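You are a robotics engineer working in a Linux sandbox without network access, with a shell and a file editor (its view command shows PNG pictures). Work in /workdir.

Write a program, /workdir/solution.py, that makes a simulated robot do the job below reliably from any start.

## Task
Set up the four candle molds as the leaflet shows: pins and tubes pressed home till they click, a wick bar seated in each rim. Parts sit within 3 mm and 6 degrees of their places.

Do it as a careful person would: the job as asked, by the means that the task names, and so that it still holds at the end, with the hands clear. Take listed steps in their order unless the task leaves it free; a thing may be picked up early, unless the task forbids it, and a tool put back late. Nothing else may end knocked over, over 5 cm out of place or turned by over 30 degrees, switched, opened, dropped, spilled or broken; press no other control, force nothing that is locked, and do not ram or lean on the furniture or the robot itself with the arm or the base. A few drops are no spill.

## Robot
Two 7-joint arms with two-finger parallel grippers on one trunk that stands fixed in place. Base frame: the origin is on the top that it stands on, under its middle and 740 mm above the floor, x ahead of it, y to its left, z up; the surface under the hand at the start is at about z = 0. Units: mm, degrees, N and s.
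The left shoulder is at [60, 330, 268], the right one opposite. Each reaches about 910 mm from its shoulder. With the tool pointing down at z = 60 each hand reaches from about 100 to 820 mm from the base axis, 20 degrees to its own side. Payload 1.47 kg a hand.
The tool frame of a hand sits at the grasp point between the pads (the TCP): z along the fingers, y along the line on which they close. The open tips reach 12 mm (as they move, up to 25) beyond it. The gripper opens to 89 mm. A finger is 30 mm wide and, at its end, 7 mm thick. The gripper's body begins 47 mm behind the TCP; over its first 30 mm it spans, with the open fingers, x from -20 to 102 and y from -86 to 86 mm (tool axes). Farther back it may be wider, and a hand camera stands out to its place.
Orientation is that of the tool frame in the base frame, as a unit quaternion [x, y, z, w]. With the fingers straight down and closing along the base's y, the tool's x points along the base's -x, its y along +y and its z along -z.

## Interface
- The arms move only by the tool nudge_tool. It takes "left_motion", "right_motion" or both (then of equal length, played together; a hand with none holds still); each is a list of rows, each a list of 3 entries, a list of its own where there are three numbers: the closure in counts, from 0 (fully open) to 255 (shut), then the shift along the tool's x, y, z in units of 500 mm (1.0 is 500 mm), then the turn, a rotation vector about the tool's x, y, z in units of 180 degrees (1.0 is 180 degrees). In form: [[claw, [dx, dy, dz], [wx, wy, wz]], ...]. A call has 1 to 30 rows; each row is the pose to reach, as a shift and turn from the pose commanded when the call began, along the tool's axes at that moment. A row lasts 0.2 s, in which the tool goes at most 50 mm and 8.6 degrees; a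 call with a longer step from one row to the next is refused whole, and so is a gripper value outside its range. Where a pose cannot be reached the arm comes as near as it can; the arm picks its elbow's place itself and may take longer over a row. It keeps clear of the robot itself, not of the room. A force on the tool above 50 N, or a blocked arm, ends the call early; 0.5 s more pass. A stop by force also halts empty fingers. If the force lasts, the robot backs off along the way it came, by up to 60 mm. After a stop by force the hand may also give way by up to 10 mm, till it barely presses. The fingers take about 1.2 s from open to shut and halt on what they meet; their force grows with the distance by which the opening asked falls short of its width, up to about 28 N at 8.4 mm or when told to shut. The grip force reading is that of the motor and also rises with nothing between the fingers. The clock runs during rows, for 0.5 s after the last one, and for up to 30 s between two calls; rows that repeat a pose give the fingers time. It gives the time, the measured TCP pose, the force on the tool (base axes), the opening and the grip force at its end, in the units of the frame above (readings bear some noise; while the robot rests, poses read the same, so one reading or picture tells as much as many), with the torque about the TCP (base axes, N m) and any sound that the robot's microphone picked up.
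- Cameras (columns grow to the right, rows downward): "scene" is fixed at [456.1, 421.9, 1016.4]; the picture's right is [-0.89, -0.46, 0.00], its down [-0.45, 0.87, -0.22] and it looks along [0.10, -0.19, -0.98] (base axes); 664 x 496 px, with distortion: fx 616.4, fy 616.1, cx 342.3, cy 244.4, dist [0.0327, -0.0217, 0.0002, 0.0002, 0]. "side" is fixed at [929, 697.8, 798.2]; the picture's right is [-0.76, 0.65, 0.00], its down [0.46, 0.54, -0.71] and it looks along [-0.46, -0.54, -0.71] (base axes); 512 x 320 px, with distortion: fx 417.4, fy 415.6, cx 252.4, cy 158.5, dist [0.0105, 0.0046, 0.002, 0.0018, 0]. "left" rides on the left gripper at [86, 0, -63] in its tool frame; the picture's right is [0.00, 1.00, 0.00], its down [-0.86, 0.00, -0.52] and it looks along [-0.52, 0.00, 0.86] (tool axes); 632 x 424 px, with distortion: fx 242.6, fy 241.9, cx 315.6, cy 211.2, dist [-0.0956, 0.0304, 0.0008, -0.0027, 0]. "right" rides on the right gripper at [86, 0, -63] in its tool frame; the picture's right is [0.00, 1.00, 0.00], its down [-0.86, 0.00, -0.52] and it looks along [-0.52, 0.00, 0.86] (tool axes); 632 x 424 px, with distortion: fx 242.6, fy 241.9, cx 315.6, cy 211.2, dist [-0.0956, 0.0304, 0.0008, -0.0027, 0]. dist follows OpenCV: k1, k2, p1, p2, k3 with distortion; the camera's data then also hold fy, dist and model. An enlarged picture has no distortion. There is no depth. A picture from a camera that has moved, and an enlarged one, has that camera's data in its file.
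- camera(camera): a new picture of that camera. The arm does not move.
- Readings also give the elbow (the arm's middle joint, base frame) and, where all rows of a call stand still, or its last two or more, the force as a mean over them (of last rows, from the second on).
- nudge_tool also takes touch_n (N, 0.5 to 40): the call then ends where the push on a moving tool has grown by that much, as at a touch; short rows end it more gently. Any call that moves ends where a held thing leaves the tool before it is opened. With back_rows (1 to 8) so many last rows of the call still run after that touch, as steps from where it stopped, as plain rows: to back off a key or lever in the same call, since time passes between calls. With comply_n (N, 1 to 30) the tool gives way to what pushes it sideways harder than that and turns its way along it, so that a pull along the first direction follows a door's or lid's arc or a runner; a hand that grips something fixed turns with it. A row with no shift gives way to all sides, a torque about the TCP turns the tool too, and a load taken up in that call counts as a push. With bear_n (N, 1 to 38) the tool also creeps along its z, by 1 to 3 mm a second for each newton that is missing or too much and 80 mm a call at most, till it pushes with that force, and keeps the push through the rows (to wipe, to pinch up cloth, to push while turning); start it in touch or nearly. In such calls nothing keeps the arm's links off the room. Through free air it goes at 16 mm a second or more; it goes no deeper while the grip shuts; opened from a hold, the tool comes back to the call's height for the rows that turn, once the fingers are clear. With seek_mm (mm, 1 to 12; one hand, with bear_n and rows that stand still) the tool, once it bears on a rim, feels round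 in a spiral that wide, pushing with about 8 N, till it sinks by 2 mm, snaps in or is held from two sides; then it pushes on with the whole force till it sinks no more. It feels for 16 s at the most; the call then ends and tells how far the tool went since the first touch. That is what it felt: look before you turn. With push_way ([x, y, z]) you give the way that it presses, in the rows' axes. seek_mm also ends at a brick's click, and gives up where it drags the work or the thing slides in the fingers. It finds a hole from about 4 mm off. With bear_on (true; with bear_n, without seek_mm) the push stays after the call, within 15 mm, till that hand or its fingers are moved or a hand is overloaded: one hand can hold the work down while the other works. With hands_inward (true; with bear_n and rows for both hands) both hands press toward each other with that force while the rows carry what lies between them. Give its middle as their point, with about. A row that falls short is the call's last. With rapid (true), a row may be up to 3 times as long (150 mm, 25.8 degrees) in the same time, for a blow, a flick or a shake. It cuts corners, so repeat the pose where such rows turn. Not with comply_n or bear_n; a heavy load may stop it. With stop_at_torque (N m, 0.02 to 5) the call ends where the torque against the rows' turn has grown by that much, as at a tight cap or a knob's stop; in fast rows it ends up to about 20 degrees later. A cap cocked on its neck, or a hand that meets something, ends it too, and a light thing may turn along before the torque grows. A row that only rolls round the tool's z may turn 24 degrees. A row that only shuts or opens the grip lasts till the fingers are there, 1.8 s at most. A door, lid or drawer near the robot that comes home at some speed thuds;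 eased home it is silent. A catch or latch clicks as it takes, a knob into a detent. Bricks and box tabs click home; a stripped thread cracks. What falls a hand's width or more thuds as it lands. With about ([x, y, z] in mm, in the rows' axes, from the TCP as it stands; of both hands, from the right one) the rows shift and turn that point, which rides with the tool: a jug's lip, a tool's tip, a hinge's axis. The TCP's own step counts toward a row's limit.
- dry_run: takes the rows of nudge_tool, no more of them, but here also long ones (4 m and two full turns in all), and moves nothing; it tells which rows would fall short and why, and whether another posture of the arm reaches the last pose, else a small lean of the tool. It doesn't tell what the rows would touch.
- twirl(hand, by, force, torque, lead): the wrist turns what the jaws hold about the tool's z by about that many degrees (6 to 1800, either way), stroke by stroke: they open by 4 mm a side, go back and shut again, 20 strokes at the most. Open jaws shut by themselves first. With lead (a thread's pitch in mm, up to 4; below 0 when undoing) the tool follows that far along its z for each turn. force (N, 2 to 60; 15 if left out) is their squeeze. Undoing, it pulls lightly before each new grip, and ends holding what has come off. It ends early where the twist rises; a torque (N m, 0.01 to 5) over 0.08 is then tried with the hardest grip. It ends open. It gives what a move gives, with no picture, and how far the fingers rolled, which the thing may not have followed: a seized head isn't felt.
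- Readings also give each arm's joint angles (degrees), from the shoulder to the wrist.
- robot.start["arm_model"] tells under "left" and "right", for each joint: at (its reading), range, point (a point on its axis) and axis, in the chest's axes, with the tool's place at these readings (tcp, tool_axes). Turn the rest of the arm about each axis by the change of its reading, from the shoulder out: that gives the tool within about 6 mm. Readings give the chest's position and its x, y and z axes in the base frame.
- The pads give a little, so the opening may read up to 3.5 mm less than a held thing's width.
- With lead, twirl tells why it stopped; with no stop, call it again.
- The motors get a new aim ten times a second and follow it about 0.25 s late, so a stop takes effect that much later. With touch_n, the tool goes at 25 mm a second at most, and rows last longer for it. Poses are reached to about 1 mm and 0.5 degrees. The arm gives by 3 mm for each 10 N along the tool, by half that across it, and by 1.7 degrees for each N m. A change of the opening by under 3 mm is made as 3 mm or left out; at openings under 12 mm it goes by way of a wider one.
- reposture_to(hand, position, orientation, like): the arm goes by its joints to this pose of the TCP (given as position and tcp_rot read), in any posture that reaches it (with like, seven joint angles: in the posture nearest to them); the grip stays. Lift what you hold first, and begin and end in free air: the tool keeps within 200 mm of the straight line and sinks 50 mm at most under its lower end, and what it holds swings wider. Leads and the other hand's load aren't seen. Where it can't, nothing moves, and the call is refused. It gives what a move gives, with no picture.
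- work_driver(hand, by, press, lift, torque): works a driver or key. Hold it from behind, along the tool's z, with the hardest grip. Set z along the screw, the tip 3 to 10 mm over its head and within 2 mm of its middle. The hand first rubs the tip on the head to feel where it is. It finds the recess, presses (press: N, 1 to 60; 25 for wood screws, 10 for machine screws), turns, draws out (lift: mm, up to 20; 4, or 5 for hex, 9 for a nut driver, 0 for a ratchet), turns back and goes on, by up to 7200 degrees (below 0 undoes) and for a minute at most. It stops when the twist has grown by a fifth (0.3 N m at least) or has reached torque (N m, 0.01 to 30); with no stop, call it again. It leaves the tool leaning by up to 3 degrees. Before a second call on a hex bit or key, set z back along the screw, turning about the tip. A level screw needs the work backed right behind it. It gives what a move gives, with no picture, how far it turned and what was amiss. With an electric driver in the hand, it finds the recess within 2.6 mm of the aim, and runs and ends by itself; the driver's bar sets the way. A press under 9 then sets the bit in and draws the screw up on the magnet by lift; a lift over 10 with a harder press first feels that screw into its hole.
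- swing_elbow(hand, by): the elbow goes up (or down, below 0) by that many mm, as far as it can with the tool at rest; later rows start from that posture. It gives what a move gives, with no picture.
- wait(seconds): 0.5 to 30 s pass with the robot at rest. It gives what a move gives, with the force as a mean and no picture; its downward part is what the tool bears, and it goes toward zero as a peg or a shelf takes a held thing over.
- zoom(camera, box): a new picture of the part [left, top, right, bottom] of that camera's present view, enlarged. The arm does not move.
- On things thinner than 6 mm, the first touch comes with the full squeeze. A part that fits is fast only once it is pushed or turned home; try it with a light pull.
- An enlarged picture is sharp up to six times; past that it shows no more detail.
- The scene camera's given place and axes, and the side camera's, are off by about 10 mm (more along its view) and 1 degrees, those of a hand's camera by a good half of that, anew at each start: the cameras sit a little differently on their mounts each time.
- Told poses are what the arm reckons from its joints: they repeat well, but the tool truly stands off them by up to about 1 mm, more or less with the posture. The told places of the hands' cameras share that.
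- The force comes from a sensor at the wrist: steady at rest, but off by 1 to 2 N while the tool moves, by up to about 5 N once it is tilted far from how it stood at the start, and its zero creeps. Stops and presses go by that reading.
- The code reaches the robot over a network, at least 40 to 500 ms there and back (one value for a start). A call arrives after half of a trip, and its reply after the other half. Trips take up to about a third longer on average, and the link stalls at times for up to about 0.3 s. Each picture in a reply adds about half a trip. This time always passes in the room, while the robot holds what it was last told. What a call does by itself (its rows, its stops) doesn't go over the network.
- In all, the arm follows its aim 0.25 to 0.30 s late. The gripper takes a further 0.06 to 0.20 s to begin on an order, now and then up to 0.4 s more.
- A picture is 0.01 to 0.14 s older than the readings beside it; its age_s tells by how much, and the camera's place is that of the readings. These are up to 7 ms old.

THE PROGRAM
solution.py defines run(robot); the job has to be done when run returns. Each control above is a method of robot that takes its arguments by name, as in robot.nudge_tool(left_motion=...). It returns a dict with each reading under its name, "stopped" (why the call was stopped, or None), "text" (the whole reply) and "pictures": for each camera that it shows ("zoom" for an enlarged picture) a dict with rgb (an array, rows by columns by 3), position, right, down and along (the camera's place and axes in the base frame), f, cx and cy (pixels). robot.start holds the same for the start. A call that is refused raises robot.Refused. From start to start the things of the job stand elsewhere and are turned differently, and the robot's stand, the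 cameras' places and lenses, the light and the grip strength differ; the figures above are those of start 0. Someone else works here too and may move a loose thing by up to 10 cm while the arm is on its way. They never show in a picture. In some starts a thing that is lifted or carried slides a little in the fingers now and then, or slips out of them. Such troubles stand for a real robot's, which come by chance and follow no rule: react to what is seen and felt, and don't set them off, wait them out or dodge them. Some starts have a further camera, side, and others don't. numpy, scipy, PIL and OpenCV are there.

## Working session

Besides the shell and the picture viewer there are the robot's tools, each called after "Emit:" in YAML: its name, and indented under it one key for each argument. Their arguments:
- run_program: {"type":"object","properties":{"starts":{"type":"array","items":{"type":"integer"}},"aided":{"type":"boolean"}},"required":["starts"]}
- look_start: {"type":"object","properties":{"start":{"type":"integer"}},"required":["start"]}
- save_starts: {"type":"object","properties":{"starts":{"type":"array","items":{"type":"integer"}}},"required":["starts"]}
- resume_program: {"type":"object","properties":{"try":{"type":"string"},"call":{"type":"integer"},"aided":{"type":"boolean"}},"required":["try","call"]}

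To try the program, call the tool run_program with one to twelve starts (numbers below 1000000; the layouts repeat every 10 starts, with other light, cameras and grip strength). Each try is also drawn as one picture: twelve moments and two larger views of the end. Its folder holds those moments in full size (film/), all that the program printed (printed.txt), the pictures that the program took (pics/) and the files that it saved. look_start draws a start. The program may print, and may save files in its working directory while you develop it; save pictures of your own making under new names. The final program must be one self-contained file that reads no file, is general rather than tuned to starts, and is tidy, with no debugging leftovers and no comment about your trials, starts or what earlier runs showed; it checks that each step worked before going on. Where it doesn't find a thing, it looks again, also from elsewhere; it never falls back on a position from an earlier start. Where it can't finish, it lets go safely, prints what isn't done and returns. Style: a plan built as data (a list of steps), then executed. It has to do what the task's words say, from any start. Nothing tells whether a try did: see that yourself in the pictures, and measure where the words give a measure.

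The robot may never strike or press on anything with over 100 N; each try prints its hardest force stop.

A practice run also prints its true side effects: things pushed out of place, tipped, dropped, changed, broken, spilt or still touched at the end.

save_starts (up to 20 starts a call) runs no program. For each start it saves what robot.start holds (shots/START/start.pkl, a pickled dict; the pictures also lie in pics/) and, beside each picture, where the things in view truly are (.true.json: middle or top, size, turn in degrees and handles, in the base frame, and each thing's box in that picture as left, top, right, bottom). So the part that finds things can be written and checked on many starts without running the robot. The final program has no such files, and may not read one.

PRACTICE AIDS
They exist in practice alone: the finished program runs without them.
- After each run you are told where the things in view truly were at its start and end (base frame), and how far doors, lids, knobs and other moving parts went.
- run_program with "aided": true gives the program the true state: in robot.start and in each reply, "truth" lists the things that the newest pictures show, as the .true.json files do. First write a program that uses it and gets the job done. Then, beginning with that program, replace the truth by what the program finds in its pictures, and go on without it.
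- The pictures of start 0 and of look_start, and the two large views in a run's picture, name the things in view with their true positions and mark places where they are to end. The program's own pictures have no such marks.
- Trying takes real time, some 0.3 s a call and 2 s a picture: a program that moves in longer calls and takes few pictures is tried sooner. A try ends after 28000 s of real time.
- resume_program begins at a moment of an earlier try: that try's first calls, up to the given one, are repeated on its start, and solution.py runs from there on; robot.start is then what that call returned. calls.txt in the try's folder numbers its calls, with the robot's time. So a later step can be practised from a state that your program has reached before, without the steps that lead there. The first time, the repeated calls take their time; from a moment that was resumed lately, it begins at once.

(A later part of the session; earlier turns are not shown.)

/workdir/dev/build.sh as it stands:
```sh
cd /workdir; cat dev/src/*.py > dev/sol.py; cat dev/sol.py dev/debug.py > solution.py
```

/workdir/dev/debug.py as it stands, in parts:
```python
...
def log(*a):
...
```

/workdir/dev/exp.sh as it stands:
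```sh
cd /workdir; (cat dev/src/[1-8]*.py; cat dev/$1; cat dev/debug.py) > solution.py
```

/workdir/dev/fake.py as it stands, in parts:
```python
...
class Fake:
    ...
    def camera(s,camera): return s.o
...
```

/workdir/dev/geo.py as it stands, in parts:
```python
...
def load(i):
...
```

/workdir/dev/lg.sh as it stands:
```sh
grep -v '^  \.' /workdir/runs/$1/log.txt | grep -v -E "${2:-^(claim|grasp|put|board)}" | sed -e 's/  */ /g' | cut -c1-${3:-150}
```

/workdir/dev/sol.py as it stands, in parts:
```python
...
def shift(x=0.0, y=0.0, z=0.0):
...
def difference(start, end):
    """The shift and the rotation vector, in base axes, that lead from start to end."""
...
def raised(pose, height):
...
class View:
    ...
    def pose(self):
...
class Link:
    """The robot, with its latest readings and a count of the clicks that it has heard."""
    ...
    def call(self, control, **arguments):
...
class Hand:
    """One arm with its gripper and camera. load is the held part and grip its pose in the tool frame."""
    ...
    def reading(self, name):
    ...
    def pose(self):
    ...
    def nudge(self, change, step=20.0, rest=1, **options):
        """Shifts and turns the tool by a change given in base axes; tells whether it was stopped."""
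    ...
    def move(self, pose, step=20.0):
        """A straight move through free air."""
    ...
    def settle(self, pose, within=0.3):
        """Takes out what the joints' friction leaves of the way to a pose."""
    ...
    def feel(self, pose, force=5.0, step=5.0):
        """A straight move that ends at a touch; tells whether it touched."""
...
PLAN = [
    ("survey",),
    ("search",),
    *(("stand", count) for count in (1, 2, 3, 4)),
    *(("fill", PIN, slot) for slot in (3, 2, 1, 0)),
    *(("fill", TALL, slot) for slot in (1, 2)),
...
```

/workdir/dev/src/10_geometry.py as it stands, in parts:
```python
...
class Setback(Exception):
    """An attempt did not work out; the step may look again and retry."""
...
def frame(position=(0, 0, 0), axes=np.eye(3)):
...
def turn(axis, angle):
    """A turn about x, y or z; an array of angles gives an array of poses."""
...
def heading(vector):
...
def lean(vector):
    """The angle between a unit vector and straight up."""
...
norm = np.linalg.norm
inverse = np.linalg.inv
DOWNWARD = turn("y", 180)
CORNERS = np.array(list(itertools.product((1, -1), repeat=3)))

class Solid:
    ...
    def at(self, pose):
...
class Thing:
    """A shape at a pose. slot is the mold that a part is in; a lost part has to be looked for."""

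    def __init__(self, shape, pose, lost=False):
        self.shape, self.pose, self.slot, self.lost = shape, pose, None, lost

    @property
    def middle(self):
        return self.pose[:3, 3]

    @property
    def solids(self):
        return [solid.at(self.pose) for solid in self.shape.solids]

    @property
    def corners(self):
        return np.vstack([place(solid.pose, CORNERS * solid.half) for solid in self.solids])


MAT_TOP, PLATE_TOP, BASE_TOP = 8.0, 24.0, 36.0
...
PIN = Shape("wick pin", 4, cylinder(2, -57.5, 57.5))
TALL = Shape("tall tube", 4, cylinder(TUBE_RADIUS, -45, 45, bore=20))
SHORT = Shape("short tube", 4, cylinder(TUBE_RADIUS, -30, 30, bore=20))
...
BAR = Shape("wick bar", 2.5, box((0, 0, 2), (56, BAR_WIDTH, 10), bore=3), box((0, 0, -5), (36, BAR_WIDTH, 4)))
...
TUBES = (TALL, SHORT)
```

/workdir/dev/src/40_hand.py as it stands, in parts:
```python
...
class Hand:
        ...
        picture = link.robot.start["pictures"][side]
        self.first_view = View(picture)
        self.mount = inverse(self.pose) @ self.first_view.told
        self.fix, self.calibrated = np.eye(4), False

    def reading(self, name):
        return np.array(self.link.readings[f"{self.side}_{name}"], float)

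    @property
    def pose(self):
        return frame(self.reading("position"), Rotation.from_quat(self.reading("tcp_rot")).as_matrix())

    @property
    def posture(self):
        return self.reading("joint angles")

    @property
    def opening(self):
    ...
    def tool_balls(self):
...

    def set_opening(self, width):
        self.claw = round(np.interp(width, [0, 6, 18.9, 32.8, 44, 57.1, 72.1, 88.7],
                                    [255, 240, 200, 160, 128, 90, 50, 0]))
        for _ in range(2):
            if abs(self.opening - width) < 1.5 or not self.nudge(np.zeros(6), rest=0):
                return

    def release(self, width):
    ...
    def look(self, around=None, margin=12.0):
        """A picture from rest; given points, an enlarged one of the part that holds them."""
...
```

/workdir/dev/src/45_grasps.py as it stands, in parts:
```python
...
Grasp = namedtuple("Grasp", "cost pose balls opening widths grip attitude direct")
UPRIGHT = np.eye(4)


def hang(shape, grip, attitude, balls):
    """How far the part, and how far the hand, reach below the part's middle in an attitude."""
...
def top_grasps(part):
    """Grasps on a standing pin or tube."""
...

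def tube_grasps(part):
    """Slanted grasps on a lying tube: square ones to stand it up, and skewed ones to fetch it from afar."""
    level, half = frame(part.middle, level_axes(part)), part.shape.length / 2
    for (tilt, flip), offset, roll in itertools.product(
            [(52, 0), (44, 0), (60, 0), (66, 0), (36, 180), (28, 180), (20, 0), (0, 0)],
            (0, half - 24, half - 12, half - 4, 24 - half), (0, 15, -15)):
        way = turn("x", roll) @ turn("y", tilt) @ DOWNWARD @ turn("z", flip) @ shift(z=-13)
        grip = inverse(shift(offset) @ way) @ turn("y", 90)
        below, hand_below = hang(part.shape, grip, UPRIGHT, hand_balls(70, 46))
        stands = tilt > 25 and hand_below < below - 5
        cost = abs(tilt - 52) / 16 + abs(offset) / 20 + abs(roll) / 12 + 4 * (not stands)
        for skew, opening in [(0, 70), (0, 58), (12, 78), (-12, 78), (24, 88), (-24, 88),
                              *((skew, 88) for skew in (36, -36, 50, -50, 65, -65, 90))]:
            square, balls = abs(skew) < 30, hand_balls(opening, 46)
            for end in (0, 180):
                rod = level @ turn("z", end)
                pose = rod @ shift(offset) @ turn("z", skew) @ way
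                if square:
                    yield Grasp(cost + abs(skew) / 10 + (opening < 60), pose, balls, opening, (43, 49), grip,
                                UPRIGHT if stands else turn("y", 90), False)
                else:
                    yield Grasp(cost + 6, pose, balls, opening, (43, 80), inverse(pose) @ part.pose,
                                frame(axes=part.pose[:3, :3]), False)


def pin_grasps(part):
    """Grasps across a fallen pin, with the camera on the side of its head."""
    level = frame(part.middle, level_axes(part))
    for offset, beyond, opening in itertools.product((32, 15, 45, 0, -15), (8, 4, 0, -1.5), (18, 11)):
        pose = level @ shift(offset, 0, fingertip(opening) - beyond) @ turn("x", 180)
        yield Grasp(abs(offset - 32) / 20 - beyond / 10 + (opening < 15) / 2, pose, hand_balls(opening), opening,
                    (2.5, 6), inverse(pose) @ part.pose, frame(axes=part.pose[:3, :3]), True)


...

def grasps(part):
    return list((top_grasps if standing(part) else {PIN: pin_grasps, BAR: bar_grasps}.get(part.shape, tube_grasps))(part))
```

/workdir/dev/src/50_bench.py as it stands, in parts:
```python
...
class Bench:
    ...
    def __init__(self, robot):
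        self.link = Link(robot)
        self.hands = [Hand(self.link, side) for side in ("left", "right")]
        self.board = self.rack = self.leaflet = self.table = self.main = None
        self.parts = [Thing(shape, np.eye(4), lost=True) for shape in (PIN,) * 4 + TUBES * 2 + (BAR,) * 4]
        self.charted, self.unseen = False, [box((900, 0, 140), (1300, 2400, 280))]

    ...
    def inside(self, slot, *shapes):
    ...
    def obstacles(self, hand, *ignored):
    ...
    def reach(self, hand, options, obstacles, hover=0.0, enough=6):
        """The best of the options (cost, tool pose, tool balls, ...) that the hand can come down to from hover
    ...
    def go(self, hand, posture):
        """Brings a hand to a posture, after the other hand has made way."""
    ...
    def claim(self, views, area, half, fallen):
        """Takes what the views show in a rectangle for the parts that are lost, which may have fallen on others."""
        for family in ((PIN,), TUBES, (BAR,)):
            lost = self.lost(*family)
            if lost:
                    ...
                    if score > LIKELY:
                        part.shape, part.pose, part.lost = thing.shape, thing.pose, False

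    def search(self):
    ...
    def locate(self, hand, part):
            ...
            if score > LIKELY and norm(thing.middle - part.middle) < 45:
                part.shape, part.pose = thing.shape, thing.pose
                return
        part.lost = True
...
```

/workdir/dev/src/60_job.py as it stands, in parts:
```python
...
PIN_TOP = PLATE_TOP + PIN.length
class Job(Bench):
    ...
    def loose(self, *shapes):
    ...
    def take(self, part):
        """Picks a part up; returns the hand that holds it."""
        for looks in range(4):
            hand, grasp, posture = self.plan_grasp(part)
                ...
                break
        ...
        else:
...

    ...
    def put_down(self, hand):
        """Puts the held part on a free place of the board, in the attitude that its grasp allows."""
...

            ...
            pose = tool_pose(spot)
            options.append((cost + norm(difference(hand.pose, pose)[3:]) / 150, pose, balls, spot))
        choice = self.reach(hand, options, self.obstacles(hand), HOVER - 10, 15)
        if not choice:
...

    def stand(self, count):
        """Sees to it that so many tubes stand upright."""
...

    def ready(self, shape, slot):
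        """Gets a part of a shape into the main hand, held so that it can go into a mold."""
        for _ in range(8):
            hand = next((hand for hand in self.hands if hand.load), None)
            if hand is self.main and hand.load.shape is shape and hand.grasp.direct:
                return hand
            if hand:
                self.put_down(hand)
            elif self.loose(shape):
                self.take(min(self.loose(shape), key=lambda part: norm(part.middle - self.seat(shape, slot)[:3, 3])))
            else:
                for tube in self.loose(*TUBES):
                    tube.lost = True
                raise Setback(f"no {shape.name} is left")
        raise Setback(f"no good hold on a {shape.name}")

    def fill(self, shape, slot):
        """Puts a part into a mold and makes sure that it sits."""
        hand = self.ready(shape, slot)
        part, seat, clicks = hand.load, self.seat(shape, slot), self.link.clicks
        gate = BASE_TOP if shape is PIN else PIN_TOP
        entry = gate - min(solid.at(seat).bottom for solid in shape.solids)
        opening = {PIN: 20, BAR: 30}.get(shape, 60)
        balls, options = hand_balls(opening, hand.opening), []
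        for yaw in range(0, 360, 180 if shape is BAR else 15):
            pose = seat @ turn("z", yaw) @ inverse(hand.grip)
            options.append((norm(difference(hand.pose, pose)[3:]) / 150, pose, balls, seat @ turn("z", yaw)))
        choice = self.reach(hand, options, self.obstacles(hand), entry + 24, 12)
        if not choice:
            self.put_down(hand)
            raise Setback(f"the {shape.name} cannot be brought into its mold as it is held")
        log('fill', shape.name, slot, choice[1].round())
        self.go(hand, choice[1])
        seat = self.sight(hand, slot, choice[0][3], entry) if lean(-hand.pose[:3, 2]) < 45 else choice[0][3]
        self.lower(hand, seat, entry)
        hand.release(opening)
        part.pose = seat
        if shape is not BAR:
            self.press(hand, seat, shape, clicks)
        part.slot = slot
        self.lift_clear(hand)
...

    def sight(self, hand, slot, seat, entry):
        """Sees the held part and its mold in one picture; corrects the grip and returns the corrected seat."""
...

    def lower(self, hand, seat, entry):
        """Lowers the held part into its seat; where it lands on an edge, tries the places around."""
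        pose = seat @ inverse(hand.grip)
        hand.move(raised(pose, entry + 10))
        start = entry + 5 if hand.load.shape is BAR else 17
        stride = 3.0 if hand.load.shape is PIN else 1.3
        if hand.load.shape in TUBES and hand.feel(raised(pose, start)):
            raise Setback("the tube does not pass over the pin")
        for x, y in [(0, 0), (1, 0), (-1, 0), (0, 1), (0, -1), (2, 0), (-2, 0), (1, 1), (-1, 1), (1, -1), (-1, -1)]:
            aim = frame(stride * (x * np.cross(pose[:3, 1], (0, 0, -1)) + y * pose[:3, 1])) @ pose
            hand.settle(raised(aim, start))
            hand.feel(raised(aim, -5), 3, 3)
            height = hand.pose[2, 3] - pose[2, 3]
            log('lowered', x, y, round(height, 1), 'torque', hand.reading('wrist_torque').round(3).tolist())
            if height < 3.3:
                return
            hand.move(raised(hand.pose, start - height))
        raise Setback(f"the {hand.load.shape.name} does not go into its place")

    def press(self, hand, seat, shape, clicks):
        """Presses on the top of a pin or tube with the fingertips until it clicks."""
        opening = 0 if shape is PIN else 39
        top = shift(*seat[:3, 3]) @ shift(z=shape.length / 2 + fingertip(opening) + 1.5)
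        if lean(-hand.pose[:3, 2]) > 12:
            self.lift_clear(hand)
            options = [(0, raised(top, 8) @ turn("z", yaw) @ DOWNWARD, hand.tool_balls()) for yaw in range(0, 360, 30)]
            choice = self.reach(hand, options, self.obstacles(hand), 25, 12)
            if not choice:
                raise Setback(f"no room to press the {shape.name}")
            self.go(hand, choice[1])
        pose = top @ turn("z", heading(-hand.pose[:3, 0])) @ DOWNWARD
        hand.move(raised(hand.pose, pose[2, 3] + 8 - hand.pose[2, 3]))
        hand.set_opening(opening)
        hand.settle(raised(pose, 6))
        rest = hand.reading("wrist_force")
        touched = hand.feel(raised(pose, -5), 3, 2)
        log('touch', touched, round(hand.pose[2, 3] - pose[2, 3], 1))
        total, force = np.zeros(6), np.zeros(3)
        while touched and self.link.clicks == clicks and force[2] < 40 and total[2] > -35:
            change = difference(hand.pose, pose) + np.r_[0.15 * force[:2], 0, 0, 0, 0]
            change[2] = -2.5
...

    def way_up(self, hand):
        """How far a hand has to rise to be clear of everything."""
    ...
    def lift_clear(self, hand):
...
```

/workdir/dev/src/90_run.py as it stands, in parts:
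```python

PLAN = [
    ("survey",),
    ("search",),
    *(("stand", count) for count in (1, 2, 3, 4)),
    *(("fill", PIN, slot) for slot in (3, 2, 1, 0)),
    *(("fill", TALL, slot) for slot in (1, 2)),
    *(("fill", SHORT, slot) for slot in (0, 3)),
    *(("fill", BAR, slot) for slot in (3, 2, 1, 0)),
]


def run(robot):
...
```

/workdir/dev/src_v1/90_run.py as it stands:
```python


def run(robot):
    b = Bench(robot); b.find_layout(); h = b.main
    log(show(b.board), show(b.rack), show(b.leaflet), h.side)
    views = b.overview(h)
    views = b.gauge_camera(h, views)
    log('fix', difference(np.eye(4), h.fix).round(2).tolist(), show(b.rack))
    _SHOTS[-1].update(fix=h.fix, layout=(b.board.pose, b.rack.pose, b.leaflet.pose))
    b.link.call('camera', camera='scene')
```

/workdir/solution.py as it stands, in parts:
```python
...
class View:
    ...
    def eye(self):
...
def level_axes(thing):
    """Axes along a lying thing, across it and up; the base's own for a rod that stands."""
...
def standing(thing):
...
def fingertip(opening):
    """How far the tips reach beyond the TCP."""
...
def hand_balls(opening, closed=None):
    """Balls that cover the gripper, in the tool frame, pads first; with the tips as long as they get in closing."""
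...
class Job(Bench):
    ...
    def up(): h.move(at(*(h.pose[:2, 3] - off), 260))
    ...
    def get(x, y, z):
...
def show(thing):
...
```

View /workdir/dev/a.png

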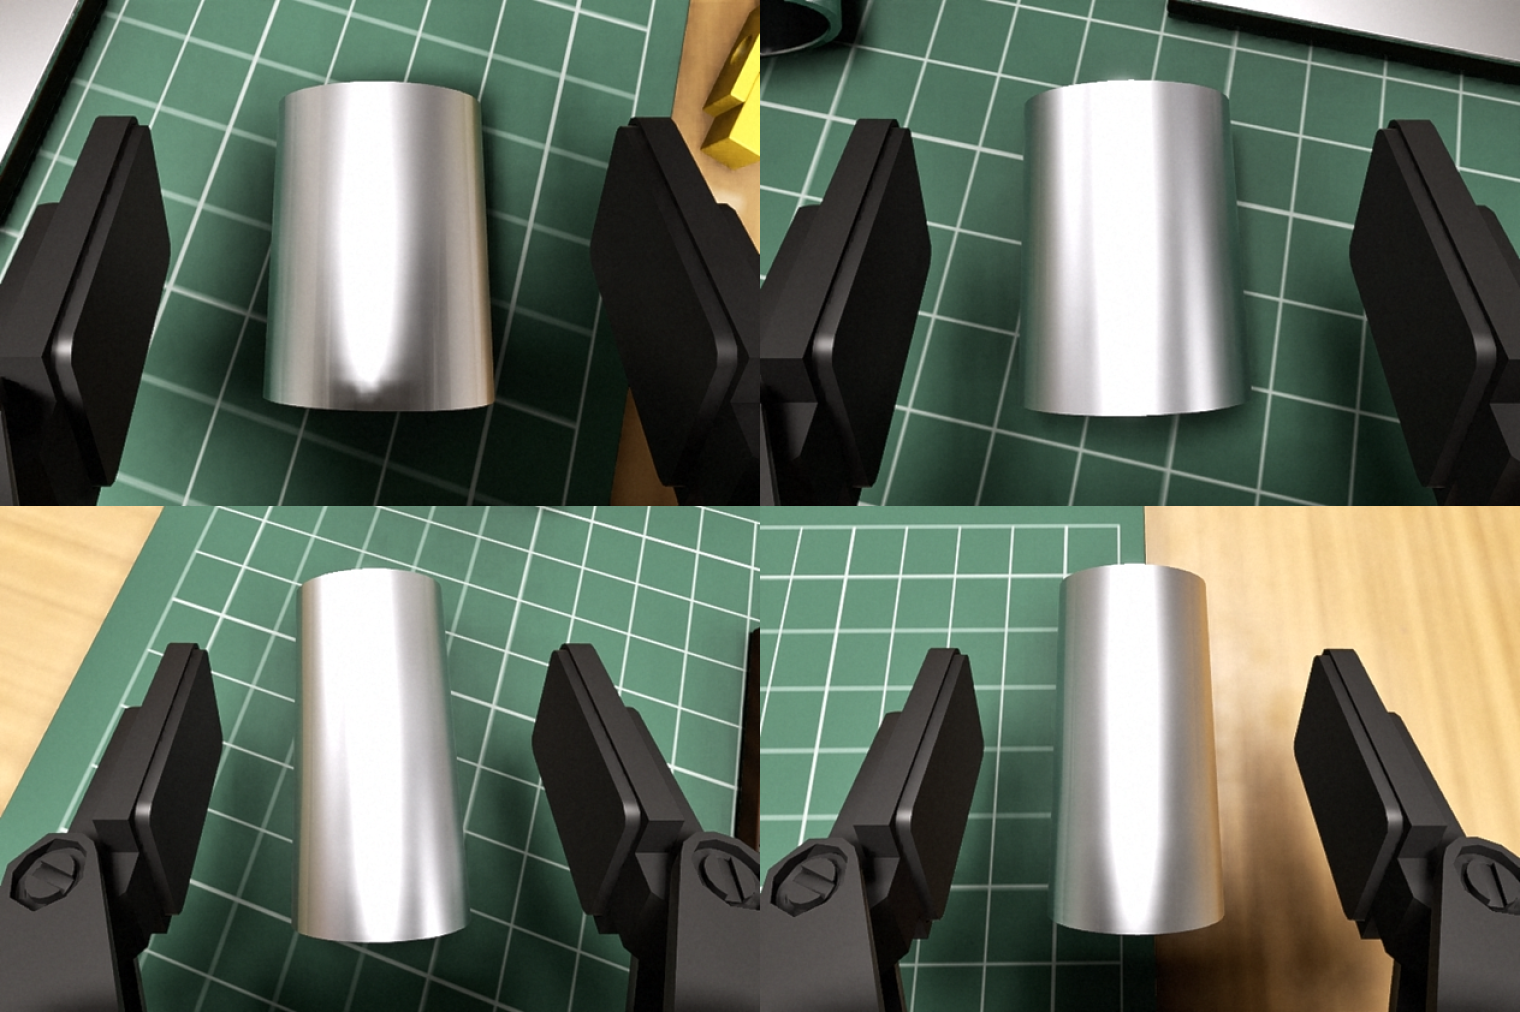

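```bash
cd /workdir
cat > dev/e3.py <<'E'


def run(robot):
    link = Link(robot)
    if 'left' not in robot.start.get('pictures', {}):
        robot.start['pictures'] = {c: robot.camera(camera=c)['pictures'][c] for c in ('left', 'right')}
    h = Hand(link, 'left'); h.claw = 255
    P = h.pose; P[2, 3] = 129.0
    def st(tag):
        log(tag, 'd', difference(A, h.pose), 'F', h.reading('wrist_force'), 'w', h.opening, 'clicks', link.clicks)
    def bear(n, c, rows):
        link.call('nudge_tool', left_motion=[[h.claw, [0, 0, 0], [0, 0, 0]]] * rows, bear_n=n, comply_n=c); st(f'  bear {n}')
    for dx in (78, 0):
        A = shift(dx) @ P
        h.move(raised(h.pose, 130)); h.move(raised(A, 140))
        for x, y in ((0, 8), (0, -8), (8, 0), (-8, 0), (0, 5), (0, 12), (0, 0), (0, 0)):
            B = A @ shift(x, y)
            h.move(raised(B, 17))
            if x == y: h.settle(raised(B, 17))
            h.feel(raised(B, -6), 3, 2); log('dx', dx, x, y, 'z', round(h.pose[2, 3] - 129, 1), h.reading('wrist_force'))
            h.move(raised(h.pose, 17 - h.pose[2, 3] + 129))
    h.feel(raised(A, -6), 3, 2)
    for n in (8, 12, 16, 20, 24, 28, 32, 38):
        bear(n, 1, 4)
        if h.pose[2, 3] < 122: break
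    bear(1, 1, 5)
    h.nudge(np.r_[0, 0, 5, 0, 0, 0]); st('up')
E
sh dev/exp.sh e3.py
```

```text
(no output)
```

Emit:
resume_program:
  try: "019_start10"
  call: 302

```text
start 10: the program ran to its end; ended at 596 s after 70 calls; force stops 0; side effects: mould tube1 is still touched; picture: runs/024_start10/film.png
truly, at the start (base frame, mm): wick bar middle [351.0, 257.0, 15.0], turned 41.0 degrees; wick bar middle [247.0, 325.0, 15.0], turned 56.0 degrees; wick bar middle [410.0, 373.0, 9.0], turned -16.0 degrees; wick bar middle [283.0, 155.0, 15.0], turned -154.0 degrees; wick pin middle [335.0, 118.0, 66.0], turned -180.0 degrees; short mold tube middle [487.0, 287.0, 31.0], turned 107.0 degrees; wick pin middle [295.0, 118.0, 66.0], turned -180.0 degrees; tall mold tube middle [833.0, 58.0, 31.0], turned -90.0 degrees; wick pin middle [255.0, 118.0, 66.0], turned -180.0 degrees; tall mold tube middle [825.0, 187.0, 31.0], turned 20.0 degrees; wick pin middle [215.0, 118.0, 66.0], turned -180.0 degrees; short mold tube middle [708.0, 258.0, 31.0], turned -167.0 degrees; candle mold leaflet middle [544.0, -103.0, 133.0], turned -174.0 degrees; mold rack middle [550.0, 152.0, 22.0], turned -180.0 degrees; work board middle [550.0, 202.0, 17.0], turned -180.0 degrees
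truly, at the end (base frame, mm): wick bar middle [351.0, 257.0, 15.0], turned 41.0 degrees; wick bar middle [247.0, 325.0, 15.0], turned 56.0 degrees; wick bar middle [410.0, 373.0, 9.0], turned -16.0 degrees; wick bar middle [283.0, 155.0, 15.0], turned -154.0 degrees; wick pin middle [667.0, 152.0, 82.0], turned -171.0 degrees; short mold tube middle [489.0, 252.0, 38.0], turned 110.0 degrees; wick pin middle [589.0, 152.0, 82.0], turned -175.0 degrees; tall mold tube middle [509.0, 153.0, 73.0], turned -53.0 degrees; wick pin middle [511.0, 152.0, 82.0], turned -174.0 degrees; tall mold tube middle [669.0, 253.0, 53.0], turned 9.0 degrees; wick pin middle [433.0, 152.0, 82.0], turned 174.0 degrees; short mold tube middle [578.0, 252.0, 38.0], turned -90.0 degrees; mold rack middle [550.0, 152.0, 22.0], turned -180.0 degrees; work board middle [550.0, 202.0, 17.0], turned -180.0 degrees; candle mold leaflet middle [544.0, -103.0, 133.0], turned -174.0 degrees
```

```bash
cd /workdir && grep -v '^  \.' runs/024_start10/log.txt | sed -e 's/  */ /g' | cut -c1-230
```

```text
dx 78 0 8 z 11.8 [0.1 0.2 0.5]
dx 78 0 -8 z 11.7 [-0.2 0.4 0.9]
dx 78 8 0 z 11.9 [-0.2 0.2 0.5]
dx 78 -8 0 z 11.7 [0.1 0.4 0.4]
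dx 78 0 5 z 11.6 [-0.4 0.3 0.8]
dx 78 0 12 z 11.7 [0.1 0.2 0.4]
dx 78 0 0 z 1.0 [0. 0.5 0.8]
dx 78 0 0 z 1.3 [0. 0.4 0.5]
dx 0 0 8 z 11.9 [-0.3 0.7 0.5]
dx 0 0 -8 z 12.2 [-0.3 0. 0.7]
dx 0 8 0 z 11.9 [-0.2 0.3 0.7]
dx 0 -8 0 z 11.5 [-0.2 0.8 0.6]
dx 0 0 5 z 11.7 [-0.3 0.3 0.5]
dx 0 0 12 z 12.0 [0. 0.4 0.6]
dx 0 0 0 z -0.3 [0.2 0.3 0.4]
dx 0 0 0 z -0.1 [-0.1 0.1 0.7]
 bear 8 d [ 0.8 -1. -0.6 0.5 0.3 -0. ] F [-1.4 0.3 5.6] w 45.9 clicks 0
 bear 12 d [ 0.5 -1.1 -0.7 0.4 0.2 -0. ] F [-3.1 0.9 12. ] w 45.9 clicks 0
 bear 16 d [ 0.1 -1.2 -0.7 0.4 0. 0.2] F [-2.2 0.8 16. ] w 45.9 clicks 0
 bear 20 d [ 0.1 -0.9 -2.7 0.4 -0.1 0.2] F [-1.4 -0.2 17.6] w 45.9 clicks 0
 bear 24 d [ 0. -0.9 -2.8 0.4 -0.3 0.2] F [-1.2 0.2 21.8] w 45.9 clicks 0
 bear 28 d [ -0.1 -1.3 -10. 0.2 -0.6 0.2] F [-0.1 -0.9 20.3] w 45.6 clicks 0
 bear 1 d [-2.3 -0.2 -9.7 -0.1 -0.8 0. ] F [ 2.5 -0.9 1.2] w 45.6 clicks 0
up d [-3. 0.2 -6.3 -0.1 -0.5 0. ] F [ 1.3 -0.3 -0.4] w 45.6 clicks 0
real 134 cpu 1 calls 68 shots 0
```

```bash
cd /workdir && cp -r dev/src dev/src_v2
python - <<'E'
import re
def sub(f, a, b, n=1):
    p='/workdir/dev/src/'+f; s=open(p).read(); assert s.count(a)>=1, (f,a); open(p,'w').write(s.replace(a,b,n))
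def between(f, a, b, new):
    p='/workdir/dev/src/'+f; s=open(p).read(); i=s.index(a); j=s.index(b,i) if b else len(s); open(p,'w').write(s[:i]+new+s[j:])
open('/workdir/dev/ed.py','w').write('''def sub(f, a, b, n=1):
    p='/workdir/dev/src/'+f; s=open(p).read(); assert s.count(a)>=1, (f,a); open(p,'w').write(s.replace(a,b,n))
def between(f, a, b, new):
    p='/workdir/dev/src/'+f; s=open(p).read(); i=s.index(a); j=s.index(b,i) if b else len(s); open(p,'w').write(s[:i]+new+s[j:])
''')
sub('10_geometry.py','DOWNWARD = turn("y", 180)\n','UPRIGHT, DOWNWARD = np.eye(4), turn("y", 180)\n')
between('10_geometry.py','    """A shape at a pose.','    @property\n    def middle','''    """A shape at a pose. slot is the mold that a part is in; a lost part has to be looked for.

    refused are the molds that did not take it. Once a tube has been overturned, its z is the end that belongs up.
    """

    def __init__(self, shape, pose, lost=False):
        self.shape, self.pose, self.slot, self.lost = shape, pose, None, lost
        self.refused, self.overturned = set(), 0

''')
sub('45_grasps.py','UPRIGHT = np.eye(4)\n','')
between('45_grasps.py','def tube_grasps','def pin_grasps','''def slanted_holds(shape):
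    """Holds on a tube that lies along x: cost, place along it, tool pose there, grip, and whether it can stand."""
    half = shape.length / 2
    for (tilt, flip), offset, roll in itertools.product(
            [(52, 0), (44, 0), (60, 0), (66, 0), (36, 180), (28, 180), (20, 180), (20, 0), (0, 0)],
            (0, half - 24, half - 12, half - 4, 24 - half), (0, 15, -15)):
        way = turn("x", roll) @ turn("y", tilt) @ DOWNWARD @ turn("z", flip) @ shift(z=-13)
        grip = inverse(shift(offset) @ way) @ turn("y", 90)
        below, hand_below = hang(shape, grip, UPRIGHT, hand_balls(70, 46))
        stands = tilt + flip > 25 and hand_below < below - 5
        yield abs(tilt - 52) / 16 + abs(offset) / 20 + abs(roll) / 12 + 4 * (not stands), offset, way, grip, stands


def tube_grasps(part):
    """Grasps on a lying tube: square ones to stand it up, and skewed ones to fetch it from afar."""
    level = frame(part.middle, level_axes(part))
    for cost, offset, way, grip, stands in slanted_holds(part.shape):
        for skew, opening in [(0, 70), (0, 58), (12, 78), (-12, 78), (24, 88), (-24, 88),
                              *((skew, 88) for skew in (36, -36, 50, -50, 65, -65, 90))]:
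            square, balls = abs(skew) < 30, hand_balls(opening, 46)
            for end in (0, 180):
                pose = level @ turn("z", end) @ shift(offset) @ turn("z", skew) @ way
                if not square:
                    yield Grasp(cost + 6, pose, balls, opening, (43, 80), inverse(pose) @ part.pose,
                                frame(axes=part.pose[:3, :3]), False)
                elif end and part.overturned:
                    yield Grasp(cost + 4 * stands + abs(skew) / 10, pose, balls, opening, (43, 49), grip @ DOWNWARD,
                                turn("y", 270), False)
                else:
                    yield Grasp(cost + abs(skew) / 10 + (opening < 60), pose, balls, opening, (43, 49), grip,
                                UPRIGHT if stands else turn("y", 90), False)


def laying_grasps(part):
    """Grasps on a tube that stands on the wrong end: slanted ones to lay it down, else ones to move it."""
    balls = hand_balls(70, 46)
    for cost, _, _, grip, stands in slanted_holds(part.shape):
        for yaw in range(0, 360 * stands, 20):
            yield Grasp(cost, part.pose @ DOWNWARD @ turn("z", yaw) @ inverse(grip), balls, 70, (43, 49),
                        grip @ DOWNWARD, turn("y", 270), False)
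    for grasp in top_grasps(part):
        yield upside_down(grasp)._replace(cost=grasp.cost + 6)


def upside_down(grasp):
    return grasp._replace(grip=grasp.grip @ DOWNWARD, attitude=grasp.attitude @ DOWNWARD, direct=False)


''')
between('45_grasps.py','def grasps(part)',None,'''def grasps(part):
    if standing(part):
        return list(laying_grasps(part) if part.overturned and part.pose[2, 2] < 0 else top_grasps(part))
    return list({PIN: pin_grasps, BAR: bar_grasps}.get(part.shape, tube_grasps)(part))
''')
sub('50_bench.py','''                        part.shape, part.pose, part.lost = thing.shape, thing.pose, False
''','''                        self.parts[self.parts.index(part)] = thing
''')
sub('50_bench.py','''                part.shape, part.pose = thing.shape, thing.pose
                return''','''                swapped = part.shape in TUBES and thing.pose[:3, 2] @ part.pose[:3, 2] < -0.5
                part.shape, part.pose = thing.shape, thing.pose @ (DOWNWARD if swapped else UPRIGHT)
                return''')
sub('40_hand.py','''    def set_opening(self''','''    def bear(self, force):
        """Pushes along the fingers with a force, giving way sideways so that nothing is shoved aside."""
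        self.nudge(np.zeros(6), rest=4, bear_n=force, comply_n=1)

    def set_opening(self''')
between('60_job.py','    def stand(self','    def sight(','''    def ready(self, shape, slot):
        """Gets a part of a shape into the main hand, held so that it can go into a mold."""
        for _ in range(12):
            hand = next((hand for hand in self.hands if hand.load), None)
            if hand is self.main and hand.load.shape is shape and hand.grasp.direct:
                return hand
            if hand:
                self.put_down(hand)
            elif self.loose(shape):
                goal = self.seat(shape, slot)[:3, 3]
                self.take(min(self.loose(shape), key=lambda part: (part is not self.latest, norm(part.middle - goal))))
            else:
                for tube in self.loose(*TUBES):
                    tube.lost = True
                raise Setback(f"no {shape.name} is left")
        raise Setback(f"no good hold on a {shape.name}")

    def fill(self, shape, slots):
        """Puts a part into the first empty one of those molds that takes it.

        A tube that catches on no base is stood on its other end and tried again.
        """
        empty = [slot for slot in slots if not self.inside(slot, shape)]
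        for _ in range(12 if empty else 0):
            hand = self.ready(shape, empty[0])
            part = hand.load
            slot = next((slot for slot in empty if slot not in part.refused), None)
            if slot is None:
                part.refused.clear()
                if shape in TUBES:
                    part.overturned += 1
                    hand.grip, hand.grasp = hand.grip @ DOWNWARD, upside_down(hand.grasp)
            elif self.insert(hand, slot):
                return
            else:
                part.refused.add(slot)
                self.lift_clear(hand)
        if empty:
            raise Setback(f"no mold takes the {shape.name}")

    def insert(self, hand, slot):
        """Brings the held part into a mold and tells whether it sits there."""
        part, shape, clicks = hand.load, hand.load.shape, self.link.clicks
        seat = self.seat(shape, slot)
        entry = (BASE_TOP if shape is PIN else PIN_TOP) - min(solid.at(seat).bottom for solid in shape.solids)
        opening = {PIN: 20, BAR: 30}.get(shape, 60)
        balls, options = hand_balls(opening, hand.opening), []
        for yaw in range(0, 360, 180 if shape is BAR else 15):
            pose = seat @ turn("z", yaw) @ inverse(hand.grip)
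            options.append((norm(difference(hand.pose, pose)[3:]) / 150, pose, balls, seat @ turn("z", yaw)))
        choice = self.reach(hand, options, self.obstacles(hand), entry + 24, 12)
        if not choice:
            self.put_down(hand)
            raise Setback(f"the {shape.name} cannot be brought into its mold as it is held")
        log('fill', shape.name, slot, choice[1].round())
        self.go(hand, choice[1])
        seat = self.sight(hand, slot, choice[0][3], entry) if lean(-hand.pose[:3, 2]) < 45 else choice[0][3]
        if not self.lower(hand, seat, entry) and part.overturned < 2 and self.link.clicks == clicks:
            return False
        hand.release(opening)
        part.pose = seat
        if shape is not BAR and not self.press(hand, seat, shape, clicks):
            return False
        part.slot = slot
        self.lift_clear(hand)
        hand.look(part.corners)
        log('FILLED', show(part))
        return True

''')
between('60_job.py','    def lower(self','    def way_up(','''    def lower(self, hand, seat, entry):
        """Lowers the held part into its seat; where it lands on an edge, tries the places around.

        Tells whether it is worth pressing: a tube whose catch has taken rests a little above the plate.
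        """
        shape, pose = hand.load.shape, seat @ inverse(hand.grip)
        hand.move(raised(pose, entry + 10))
        start, stride = entry + 5 if shape is BAR else 17, 3.0 if shape is PIN else 1.3
        floor = -np.inf
        if shape in TUBES:
            beside = pose @ shift(y=8)
            if hand.feel(raised(beside, start)) or not hand.feel(raised(beside, 6), 3, 2):
                raise Setback("the tube does not find its base")
            floor = hand.pose[2, 3] - (BASE_TOP - PLATE_TOP)
            hand.move(raised(hand.pose, 5))
        for x, y in [(0, 0), (1, 0), (-1, 0), (0, 1), (0, -1), (2, 0), (-2, 0), (1, 1), (-1, 1), (1, -1), (-1, -1)]:
            aim = frame(stride * (x * np.cross(pose[:3, 1], (0, 0, -1)) + y * pose[:3, 1])) @ pose
            hand.settle(raised(aim, start))
            hand.feel(raised(aim, -5), 3, 2)
            height = hand.pose[2, 3] - pose[2, 3]
            log('lowered', x, y, round(height, 1), 'above floor', round(hand.pose[2, 3] - floor, 1), 'torque', hand.reading('wrist_torque').round(3).tolist())
            if height < (2.5 if shape is BAR else 6):
                return hand.pose[2, 3] > floor + 0.7
            hand.move(raised(hand.pose, start - height))
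        raise Setback(f"the {shape.name} does not go into its place")

    def press(self, hand, seat, shape, clicks):
        """Presses on the top of a pin or tube with the fingertips, harder and harder; tells whether it clicked."""
        opening = 0 if shape is PIN else 34
        top = shift(*seat[:3, 3]) @ shift(z=shape.length / 2 + fingertip(opening) + 1.5)
        if lean(-hand.pose[:3, 2]) > 12:
            self.lift_clear(hand)
            options = [(0, raised(top, 8) @ turn("z", yaw) @ DOWNWARD, hand.tool_balls()) for yaw in range(0, 360, 30)]
            choice = self.reach(hand, options, self.obstacles(hand), 25, 12)
            if not choice:
                raise Setback(f"no room to press the {shape.name}")
            self.go(hand, choice[1])
        pose = top @ turn("z", heading(-hand.pose[:3, 0])) @ DOWNWARD
        hand.move(raised(hand.pose, pose[2, 3] + 8 - hand.pose[2, 3]))
        hand.set_opening(opening)
        hand.settle(raised(pose, 6), 0.6)
        if not hand.feel(raised(pose, -5), 3, 2) or hand.pose[2, 3] > pose[2, 3] + 4:
            raise Setback(f"the {shape.name} does not stand in its place")
        log('touch', round(hand.pose[2, 3] - pose[2, 3], 1))
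        for force in (12, 17, 22, 26, 30, 34, 38):
            if self.link.clicks == clicks and hand.pose[2, 3] > pose[2, 3] - 9:
                hand.bear(force)
                log('  bear', force, difference(pose, hand.pose)[:3], hand.reading('wrist_force'), hand.opening, self.link.clicks - clicks)
        hand.bear(1)
        hand.move(raised(hand.pose, 6))
        return self.link.clicks > clicks

''')
sub('60_job.py','''        for looks in range(4):''','''        self.latest = part
        for looks in range(4):''')
sub('50_bench.py','self.table = self.main = None','self.table = self.main = self.latest = None')
between('90_run.py','PLAN = [','def run','''PLAN = [
    ("survey",),
    ("search",),
    *[("fill", PIN, (3, 2, 1, 0))] * 4,
    *[("fill", TALL, (1, 2))] * 2,
    *[("fill", SHORT, (0, 3))] * 2,
    *[("fill", BAR, (3, 2, 1, 0))] * 4,
]


''')
E
sh dev/build.sh && python -c "import ast;ast.parse(open('/workdir/solution.py').read())" && cat dev/fake.py | head -80
```

```text
from tv import *
import sol
class Refused(Exception): pass
class Fake:
    Refused=Refused
    def __init__(s,i):
        s.start=pickle.load(open(f'/workdir/shots/{i}/start.pkl','rb')); s.o=dict(s.start); s.o['text']=''; s.o['stopped']=None; s.n=0
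    def setq(s,h,q):
        T=Arm(h).tool(np.array(q)); s.o=dict(s.o); s.o[h+'_joint angles']=list(q); s.o[h+'_position']=T[:3,3].tolist(); s.o[h+'_tcp_rot']=Rotation.from_matrix(T[:3,:3]).as_quat().tolist(); s.n+=1
        return s.o
    def reposture_to(s,hand,position,orientation,like): return s.setq(hand,like)
    def wait(s,seconds): return s.o
    def camera(s,camera): return s.o
if __name__=='__main__':
  sol.calibrate=lambda v,r:(np.eye(4),r)
  for i in list(range(10))+[12,15,22,25,35]:
    f=Fake(i); t0=time.time(); b=Bench(f); b.find_layout(); h=b.main; L=[]
    vf=b.view_from
    def spy(*a):
        r=vf(*a); L.append((*r,int(h.pose[2,3]))); return r
    b.view_from=spy
    b.overview(h); b.gauge_camera(h); print(i,h.side,f.n,round(time.time()-t0,1),L)
  print(b.other(h).pose[:3],b.other(h).posture)
```

```bash
cd /workdir/dev && python - <<'E'
from ed import *
sub('60_job.py','''            options.append((cost + norm(difference(hand.pose, pose)[3:]) / 150, pose, balls, spot))
''','''            if part.overturned:
                inward = heading(self.main.arm.shoulder - point)
                cost -= (turn("z", yaw - inward) @ grasp.attitude)[0, 2] / 2
            options.append((cost + norm(difference(hand.pose, pose)[3:]) / 150, pose, balls, spot))
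''')
sub('45_grasps.py','yield Grasp(cost + 4 * stands + abs(skew) / 10,','yield Grasp(cost + 8 * stands + abs(skew) / 10,')
sub('90_run.py','("fill", PIN, (3, 2, 1, 0))','("fill", PIN, (2, 3, 1, 0))')
E
cd .. && sh dev/build.sh
```

```text
(no output)
```

Emit:
run_program:
  starts: [10,3]
  aided: true

```text
start 10: the program ran to its end; ended at 1059 s after 636 calls; force stops 0; side effects: none; picture: runs/025_start10/film.png
truly, at the start (base frame, mm): wick bar middle [351.0, 257.0, 15.0], turned 41.0 degrees; wick bar middle [247.0, 325.0, 15.0], turned 56.0 degrees; wick bar middle [410.0, 373.0, 9.0], turned -16.0 degrees; wick bar middle [283.0, 155.0, 15.0], turned -154.0 degrees; wick pin middle [335.0, 118.0, 66.0], turned -180.0 degrees; short mold tube middle [487.0, 287.0, 31.0], turned 107.0 degrees; wick pin middle [295.0, 118.0, 66.0], turned -180.0 degrees; tall mold tube middle [833.0, 58.0, 31.0], turned -90.0 degrees; wick pin middle [255.0, 118.0, 66.0], turned -180.0 degrees; tall mold tube middle [825.0, 187.0, 31.0], turned 20.0 degrees; wick pin middle [215.0, 118.0, 66.0], turned -180.0 degrees; short mold tube middle [708.0, 258.0, 31.0], turned -167.0 degrees; candle mold leaflet middle [544.0, -103.0, 133.0], turned -174.0 degrees; mold rack middle [550.0, 152.0, 22.0], turned -180.0 degrees; work board middle [550.0, 202.0, 17.0], turned -180.0 degrees
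truly, at the end (base frame, mm): wick bar middle [666.0, 152.0, 87.0], turned 0.0 degrees; wick bar middle [247.0, 325.0, 15.0], turned 56.0 degrees; wick bar middle [590.0, 152.0, 117.0], turned -180.0 degrees; wick bar middle [283.0, 155.0, 15.0], turned -154.0 degrees; wick pin middle [589.0, 152.0, 82.0], turned -175.0 degrees; short mold tube middle [667.0, 152.0, 54.0], turned 70.0 degrees; wick pin middle [667.0, 152.0, 82.0], turned -174.0 degrees; tall mold tube middle [589.0, 152.0, 69.0], turned -61.0 degrees; wick pin middle [511.0, 152.0, 82.0], turned -175.0 degrees; tall mold tube middle [511.0, 152.0, 69.0], turned -2.0 degrees; wick pin middle [433.0, 152.0, 82.0], turned 176.0 degrees; short mold tube middle [433.0, 152.0, 54.0], turned -86.0 degrees
not done: fill

start 3: the program ran to its end; ended at 947 s after 607 calls; force stops 0; side effects: none; picture: runs/025_start3/film.png
truly, at the start (base frame, mm): wick bar middle [433.0, -262.0, 15.0], turned 133.0 degrees; wick bar middle [385.0, -98.0, 15.0], turned 132.0 degrees; wick bar middle [344.0, -196.0, 15.0], turned 157.0 degrees; wick bar middle [641.0, -151.0, 15.0], turned -88.0 degrees; wick pin middle [391.0, -153.0, 66.0], turned 135.0 degrees; short mold tube middle [816.0, -424.0, 31.0], turned -35.0 degrees; wick pin middle [363.0, -125.0, 66.0], turned 135.0 degrees; tall mold tube middle [919.0, -318.0, 28.0], turned -70.0 degrees; wick pin middle [335.0, -97.0, 66.0], turned 135.0 degrees; tall mold tube middle [718.0, -551.0, 31.0], turned 178.0 degrees; wick pin middle [306.0, -68.0, 66.0], turned 135.0 degrees; short mold tube middle [832.0, -265.0, 31.0], turned 149.0 degrees; candle mold leaflet middle [408.0, -528.0, 133.0], turned 146.0 degrees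; work board middle [602.0, -246.0, 17.0], turned 135.0 degrees; mold rack middle [567.0, -282.0, 22.0], turned 135.0 degrees
truly, at the end (base frame, mm): wick bar middle [434.0, -262.0, 15.0], turned 133.0 degrees; wick bar middle [385.0, -98.0, 15.0], turned 132.0 degrees; wick bar middle [344.0, -196.0, 15.0], turned 157.0 degrees; wick bar middle [650.0, -365.0, 87.0], turned -45.0 degrees; wick pin middle [595.0, -309.0, 82.0], turned 135.0 degrees; short mold tube middle [650.0, -364.0, 54.0], turned -49.0 degrees; wick pin middle [650.0, -364.0, 82.0], turned 135.0 degrees; tall mold tube middle [595.0, -309.0, 69.0], turned -85.0 degrees; wick pin middle [540.0, -254.0, 82.0], turned 135.0 degrees; tall mold tube middle [540.0, -254.0, 69.0], turned -130.0 degrees; wick pin middle [485.0, -199.0, 82.0], turned 140.0 degrees; short mold tube middle [485.0, -199.0, 54.0], turned -89.0 degrees; candle mold leaflet middle [408.0, -528.0, 133.0], turned 146.0 degrees
not done: fill
```

```bash
cd /workdir; sh dev/lg.sh 025_start10 '^(claim|grasp|put|board|locate|in hand|tip|mold|fill|touch)' 110 | sed -n '1,140p'
```

```text
=== STEP survey [] 0 call 0
=== STEP search [] 0 call 53
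=== STEP fill ['wick pin', (2, 3, 1, 0)] 0 call 53
lowered 0 0 1.1 above floor inf torque [-0.01, -0.03, -0.01]
 bear 12 [ 3.2 -1.5 -0.5] [ 0.3 0. 12. ] 0.0 0
 bear 17 [ 3.1 -1.3 -1.5] [-1.5 0.6 16.9] 0.0 1
FILLED wick pin [587.7 151.6 81.2] y158.1 t0.0 T[589.0, 152.0, 82.0] y-175.0 t0
=== STEP fill ['wick pin', (2, 3, 1, 0)] 0 call 89
lowered 0 0 1.3 above floor inf torque [0.04, 0.0, 0.01]
 bear 12 [ 2.4 -0.4 -0.5] [ 0.3 -0.1 10.9] 0.0 0
 bear 17 [ 2.4 -0.6 -1.4] [-1.8 0.6 17.2] 0.0 1
FILLED wick pin [666.2 151.3 81.2] y158.1 t0.0 T[667.0, 152.0, 82.0] y-174.0 t0
=== STEP fill ['wick pin', (2, 3, 1, 0)] 0 call 122
lowered 0 0 1.2 above floor inf torque [-0.02, 0.04, 0.01]
 bear 12 [ 2.6 -0.9 -0.5] [ 0.4 0. 11.7] 0.0 0
 bear 17 [ 1.2 -0.2 -1.3] [-0.2 -0.6 15. ] 0.0 1
FILLED wick pin [509.9 151.9 81.2] y158.1 t0.0 T[511.0, 152.0, 82.0] y-175.0 t0
=== STEP fill ['wick pin', (2, 3, 1, 0)] 0 call 157
lowered 0 0 1.0 above floor inf torque [0.01, -0.03, 0.0]
 bear 12 [ 2.5 -0.9 -0.5] [ 0.3 -0.1 11.7] 0.0 0
 bear 17 [ 3. -0.7 -1.6] [-1.7 1.1 17.7] 0.0 1
FILLED wick pin [432.2 151.6 81.2] y158.1 t0.0 T[433.0, 152.0, 82.0] y176.0 t0
=== STEP fill ['tall tube', (1, 2)] 0 call 189
 [-0.4 0.3 0.3]] 0.73
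down at -0.0
 [ 0.1 -0. -0. ]] 0.75
lowered 0 0 1.3 above floor -0.1 torque [-0.02, -0.07, 0.0]
 [ 0.5 0.4 -0. ]] 0.75
lowered 0 0 1.5 above floor 0.1 torque [-0.04, 0.0, 0.0]
 [ 0.5 0.8 -0. ]] 0.74
down at 1.4
 [-0.1 -0.8 0.1]] 0.73
down at 3.1
 [-0.1 0.2 -0.1]] 0.84
down at 1.4
 [ 0. -0. -0. ]] 0.85
lowered 0 0 2.8 above floor 1.4 torque [-0.05, -0.01, 0.0]
 bear 12 [ 0.6 -0.4 0.7] [-1.9 1.1 10.9] 34.7 0
 bear 17 [ 0.6 -0.3 0.9] [ 1.2 0. 14.4] 30.9 0
 bear 22 [ 1. -0.5 0.4] [-0.7 0.2 22.5] 33.3 0
 bear 26 [ 1. -0.4 -0.7] [-0.2 0.4 25.2] 33.7 1
FILLED tall tube [511. 151.2 68.7] y158.1 t0.0 T[511.0, 152.0, 69.0] y-2.0 t0
=== STEP fill ['tall tube', (1, 2)] 0 call 359
 [-0.3 0.2 0.2]] 0.67
down at 1.6
 [-0. 0.1 -0. ]] 0.79
lowered 0 0 2.9 above floor 1.5 torque [-0.05, 0.01, 0.0]
 bear 12 [ 1.2 -0.7 0.7] [-2.2 0.5 11.8] 34.7 0
 bear 17 [ 1.4 -2.6 0. ] [-0.3 -0.8 16.4] 29.2 1
FILLED tall tube [588.7 151.1 68.7] y158.1 t0.0 T[589.0, 152.0, 69.0] y-61.0 t0
=== STEP fill ['short tube', (0, 3)] 0 call 417
 [ 0.2 0.2 -0.2]] 0.77
down at 0.3
 [ 0.2 -0.1 0. ]] 0.85
lowered 0 0 1.6 above floor 0.2 torque [-0.02, 0.04, 0.01]
 [ 0.1 0.1 0. ]] 0.76
lowered 0 0 2.9 above floor 1.3 torque [-0.09, 0.02, 0.01]
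 bear 12 [ 0.2 -1. 0.9] [-1.3 0.7 11.3] 34.7 0
 bear 17 [ 0.2 -1. 0.9] [ 0.8 -0.1 15.7] 31.3 0
 bear 22 [ 0.8 -1.3 0.7] [-1.2 0.4 22.5] 32.0 0
 bear 26 [ 0.9 -1.7 0.6] [-0.2 0.5 24.2] 32.3 0
 bear 30 [ 0.8 -1.7 -0.3] [-0.5 -0.3 28.3] 32.3 1
FILLED short tube [666.5 151.4 53.7] y158.1 t0.0 T[667.0, 152.0, 54.0] y70.0 t0
=== STEP fill ['short tube', (0, 3)] 0 call 494
 [-0.1 -0. 0. ]] 0.74
down at 0.3
 [ 0.2 -0. 0. ]] 0.84
lowered 0 0 2.5 above floor 1.0 torque [-0.04, -0.04, 0.0]
 bear 12 [ 1. -1. 0.8] [-0.6 0.6 11.4] 34.7 0
 bear 17 [ 0.8 -1. 0.7] [-1.1 0.5 17.1] 34.7 0
 bear 22 [ 0.4 -1. -0.9] [ 1.3 0.4 14.3] 35.7 1
FILLED short tube [432.6 151.3 53.7] y158.1 t0.0 T[433.0, 152.0, 54.0] y-86.0 t0
=== STEP fill ['wick bar', (3, 2, 1, 0)] 0 call 556
 [ 0. 0.9 0. ]] 0.9
lowered 0 0 -0.6 above floor inf torque [-0.06, 0.1, 0.01]
FILLED wick bar [667.2 152. 86.7] y-0.0 t0.0 T[666.0, 152.0, 87.0] y0.0 t0
=== STEP fill ['wick bar', (3, 2, 1, 0)] 0 call 581
 [-0.1 0.4 0. ]] 0.93
down at 0.9
 [-0.1 -0. 0.2]] 0.78
lowered 0 0 1.5 above floor inf torque [-0.07, 0.01, 0.01]
FILLED wick bar [588.4 151.1 116.7] y-0.0 t0.0 T[590.0, 152.0, 117.0] y-180.0 t0
=== STEP fill ['wick bar', (3, 2, 1, 0)] 0 call 632
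!!! SETBACK the wick bar is out of reach
=== STEP fill ['wick bar', (3, 2, 1, 0)] 1 call 636
!!! SETBACK the wick bar is out of reach
=== STEP fill ['wick bar', (3, 2, 1, 0)] 2 call 636
!!! SETBACK the wick bar is out of reach
=== STEP fill ['wick bar', (3, 2, 1, 0)] 3 call 636
!!! SETBACK the wick bar is out of reach
real 1054 cpu 52 calls 636 shots 69
```

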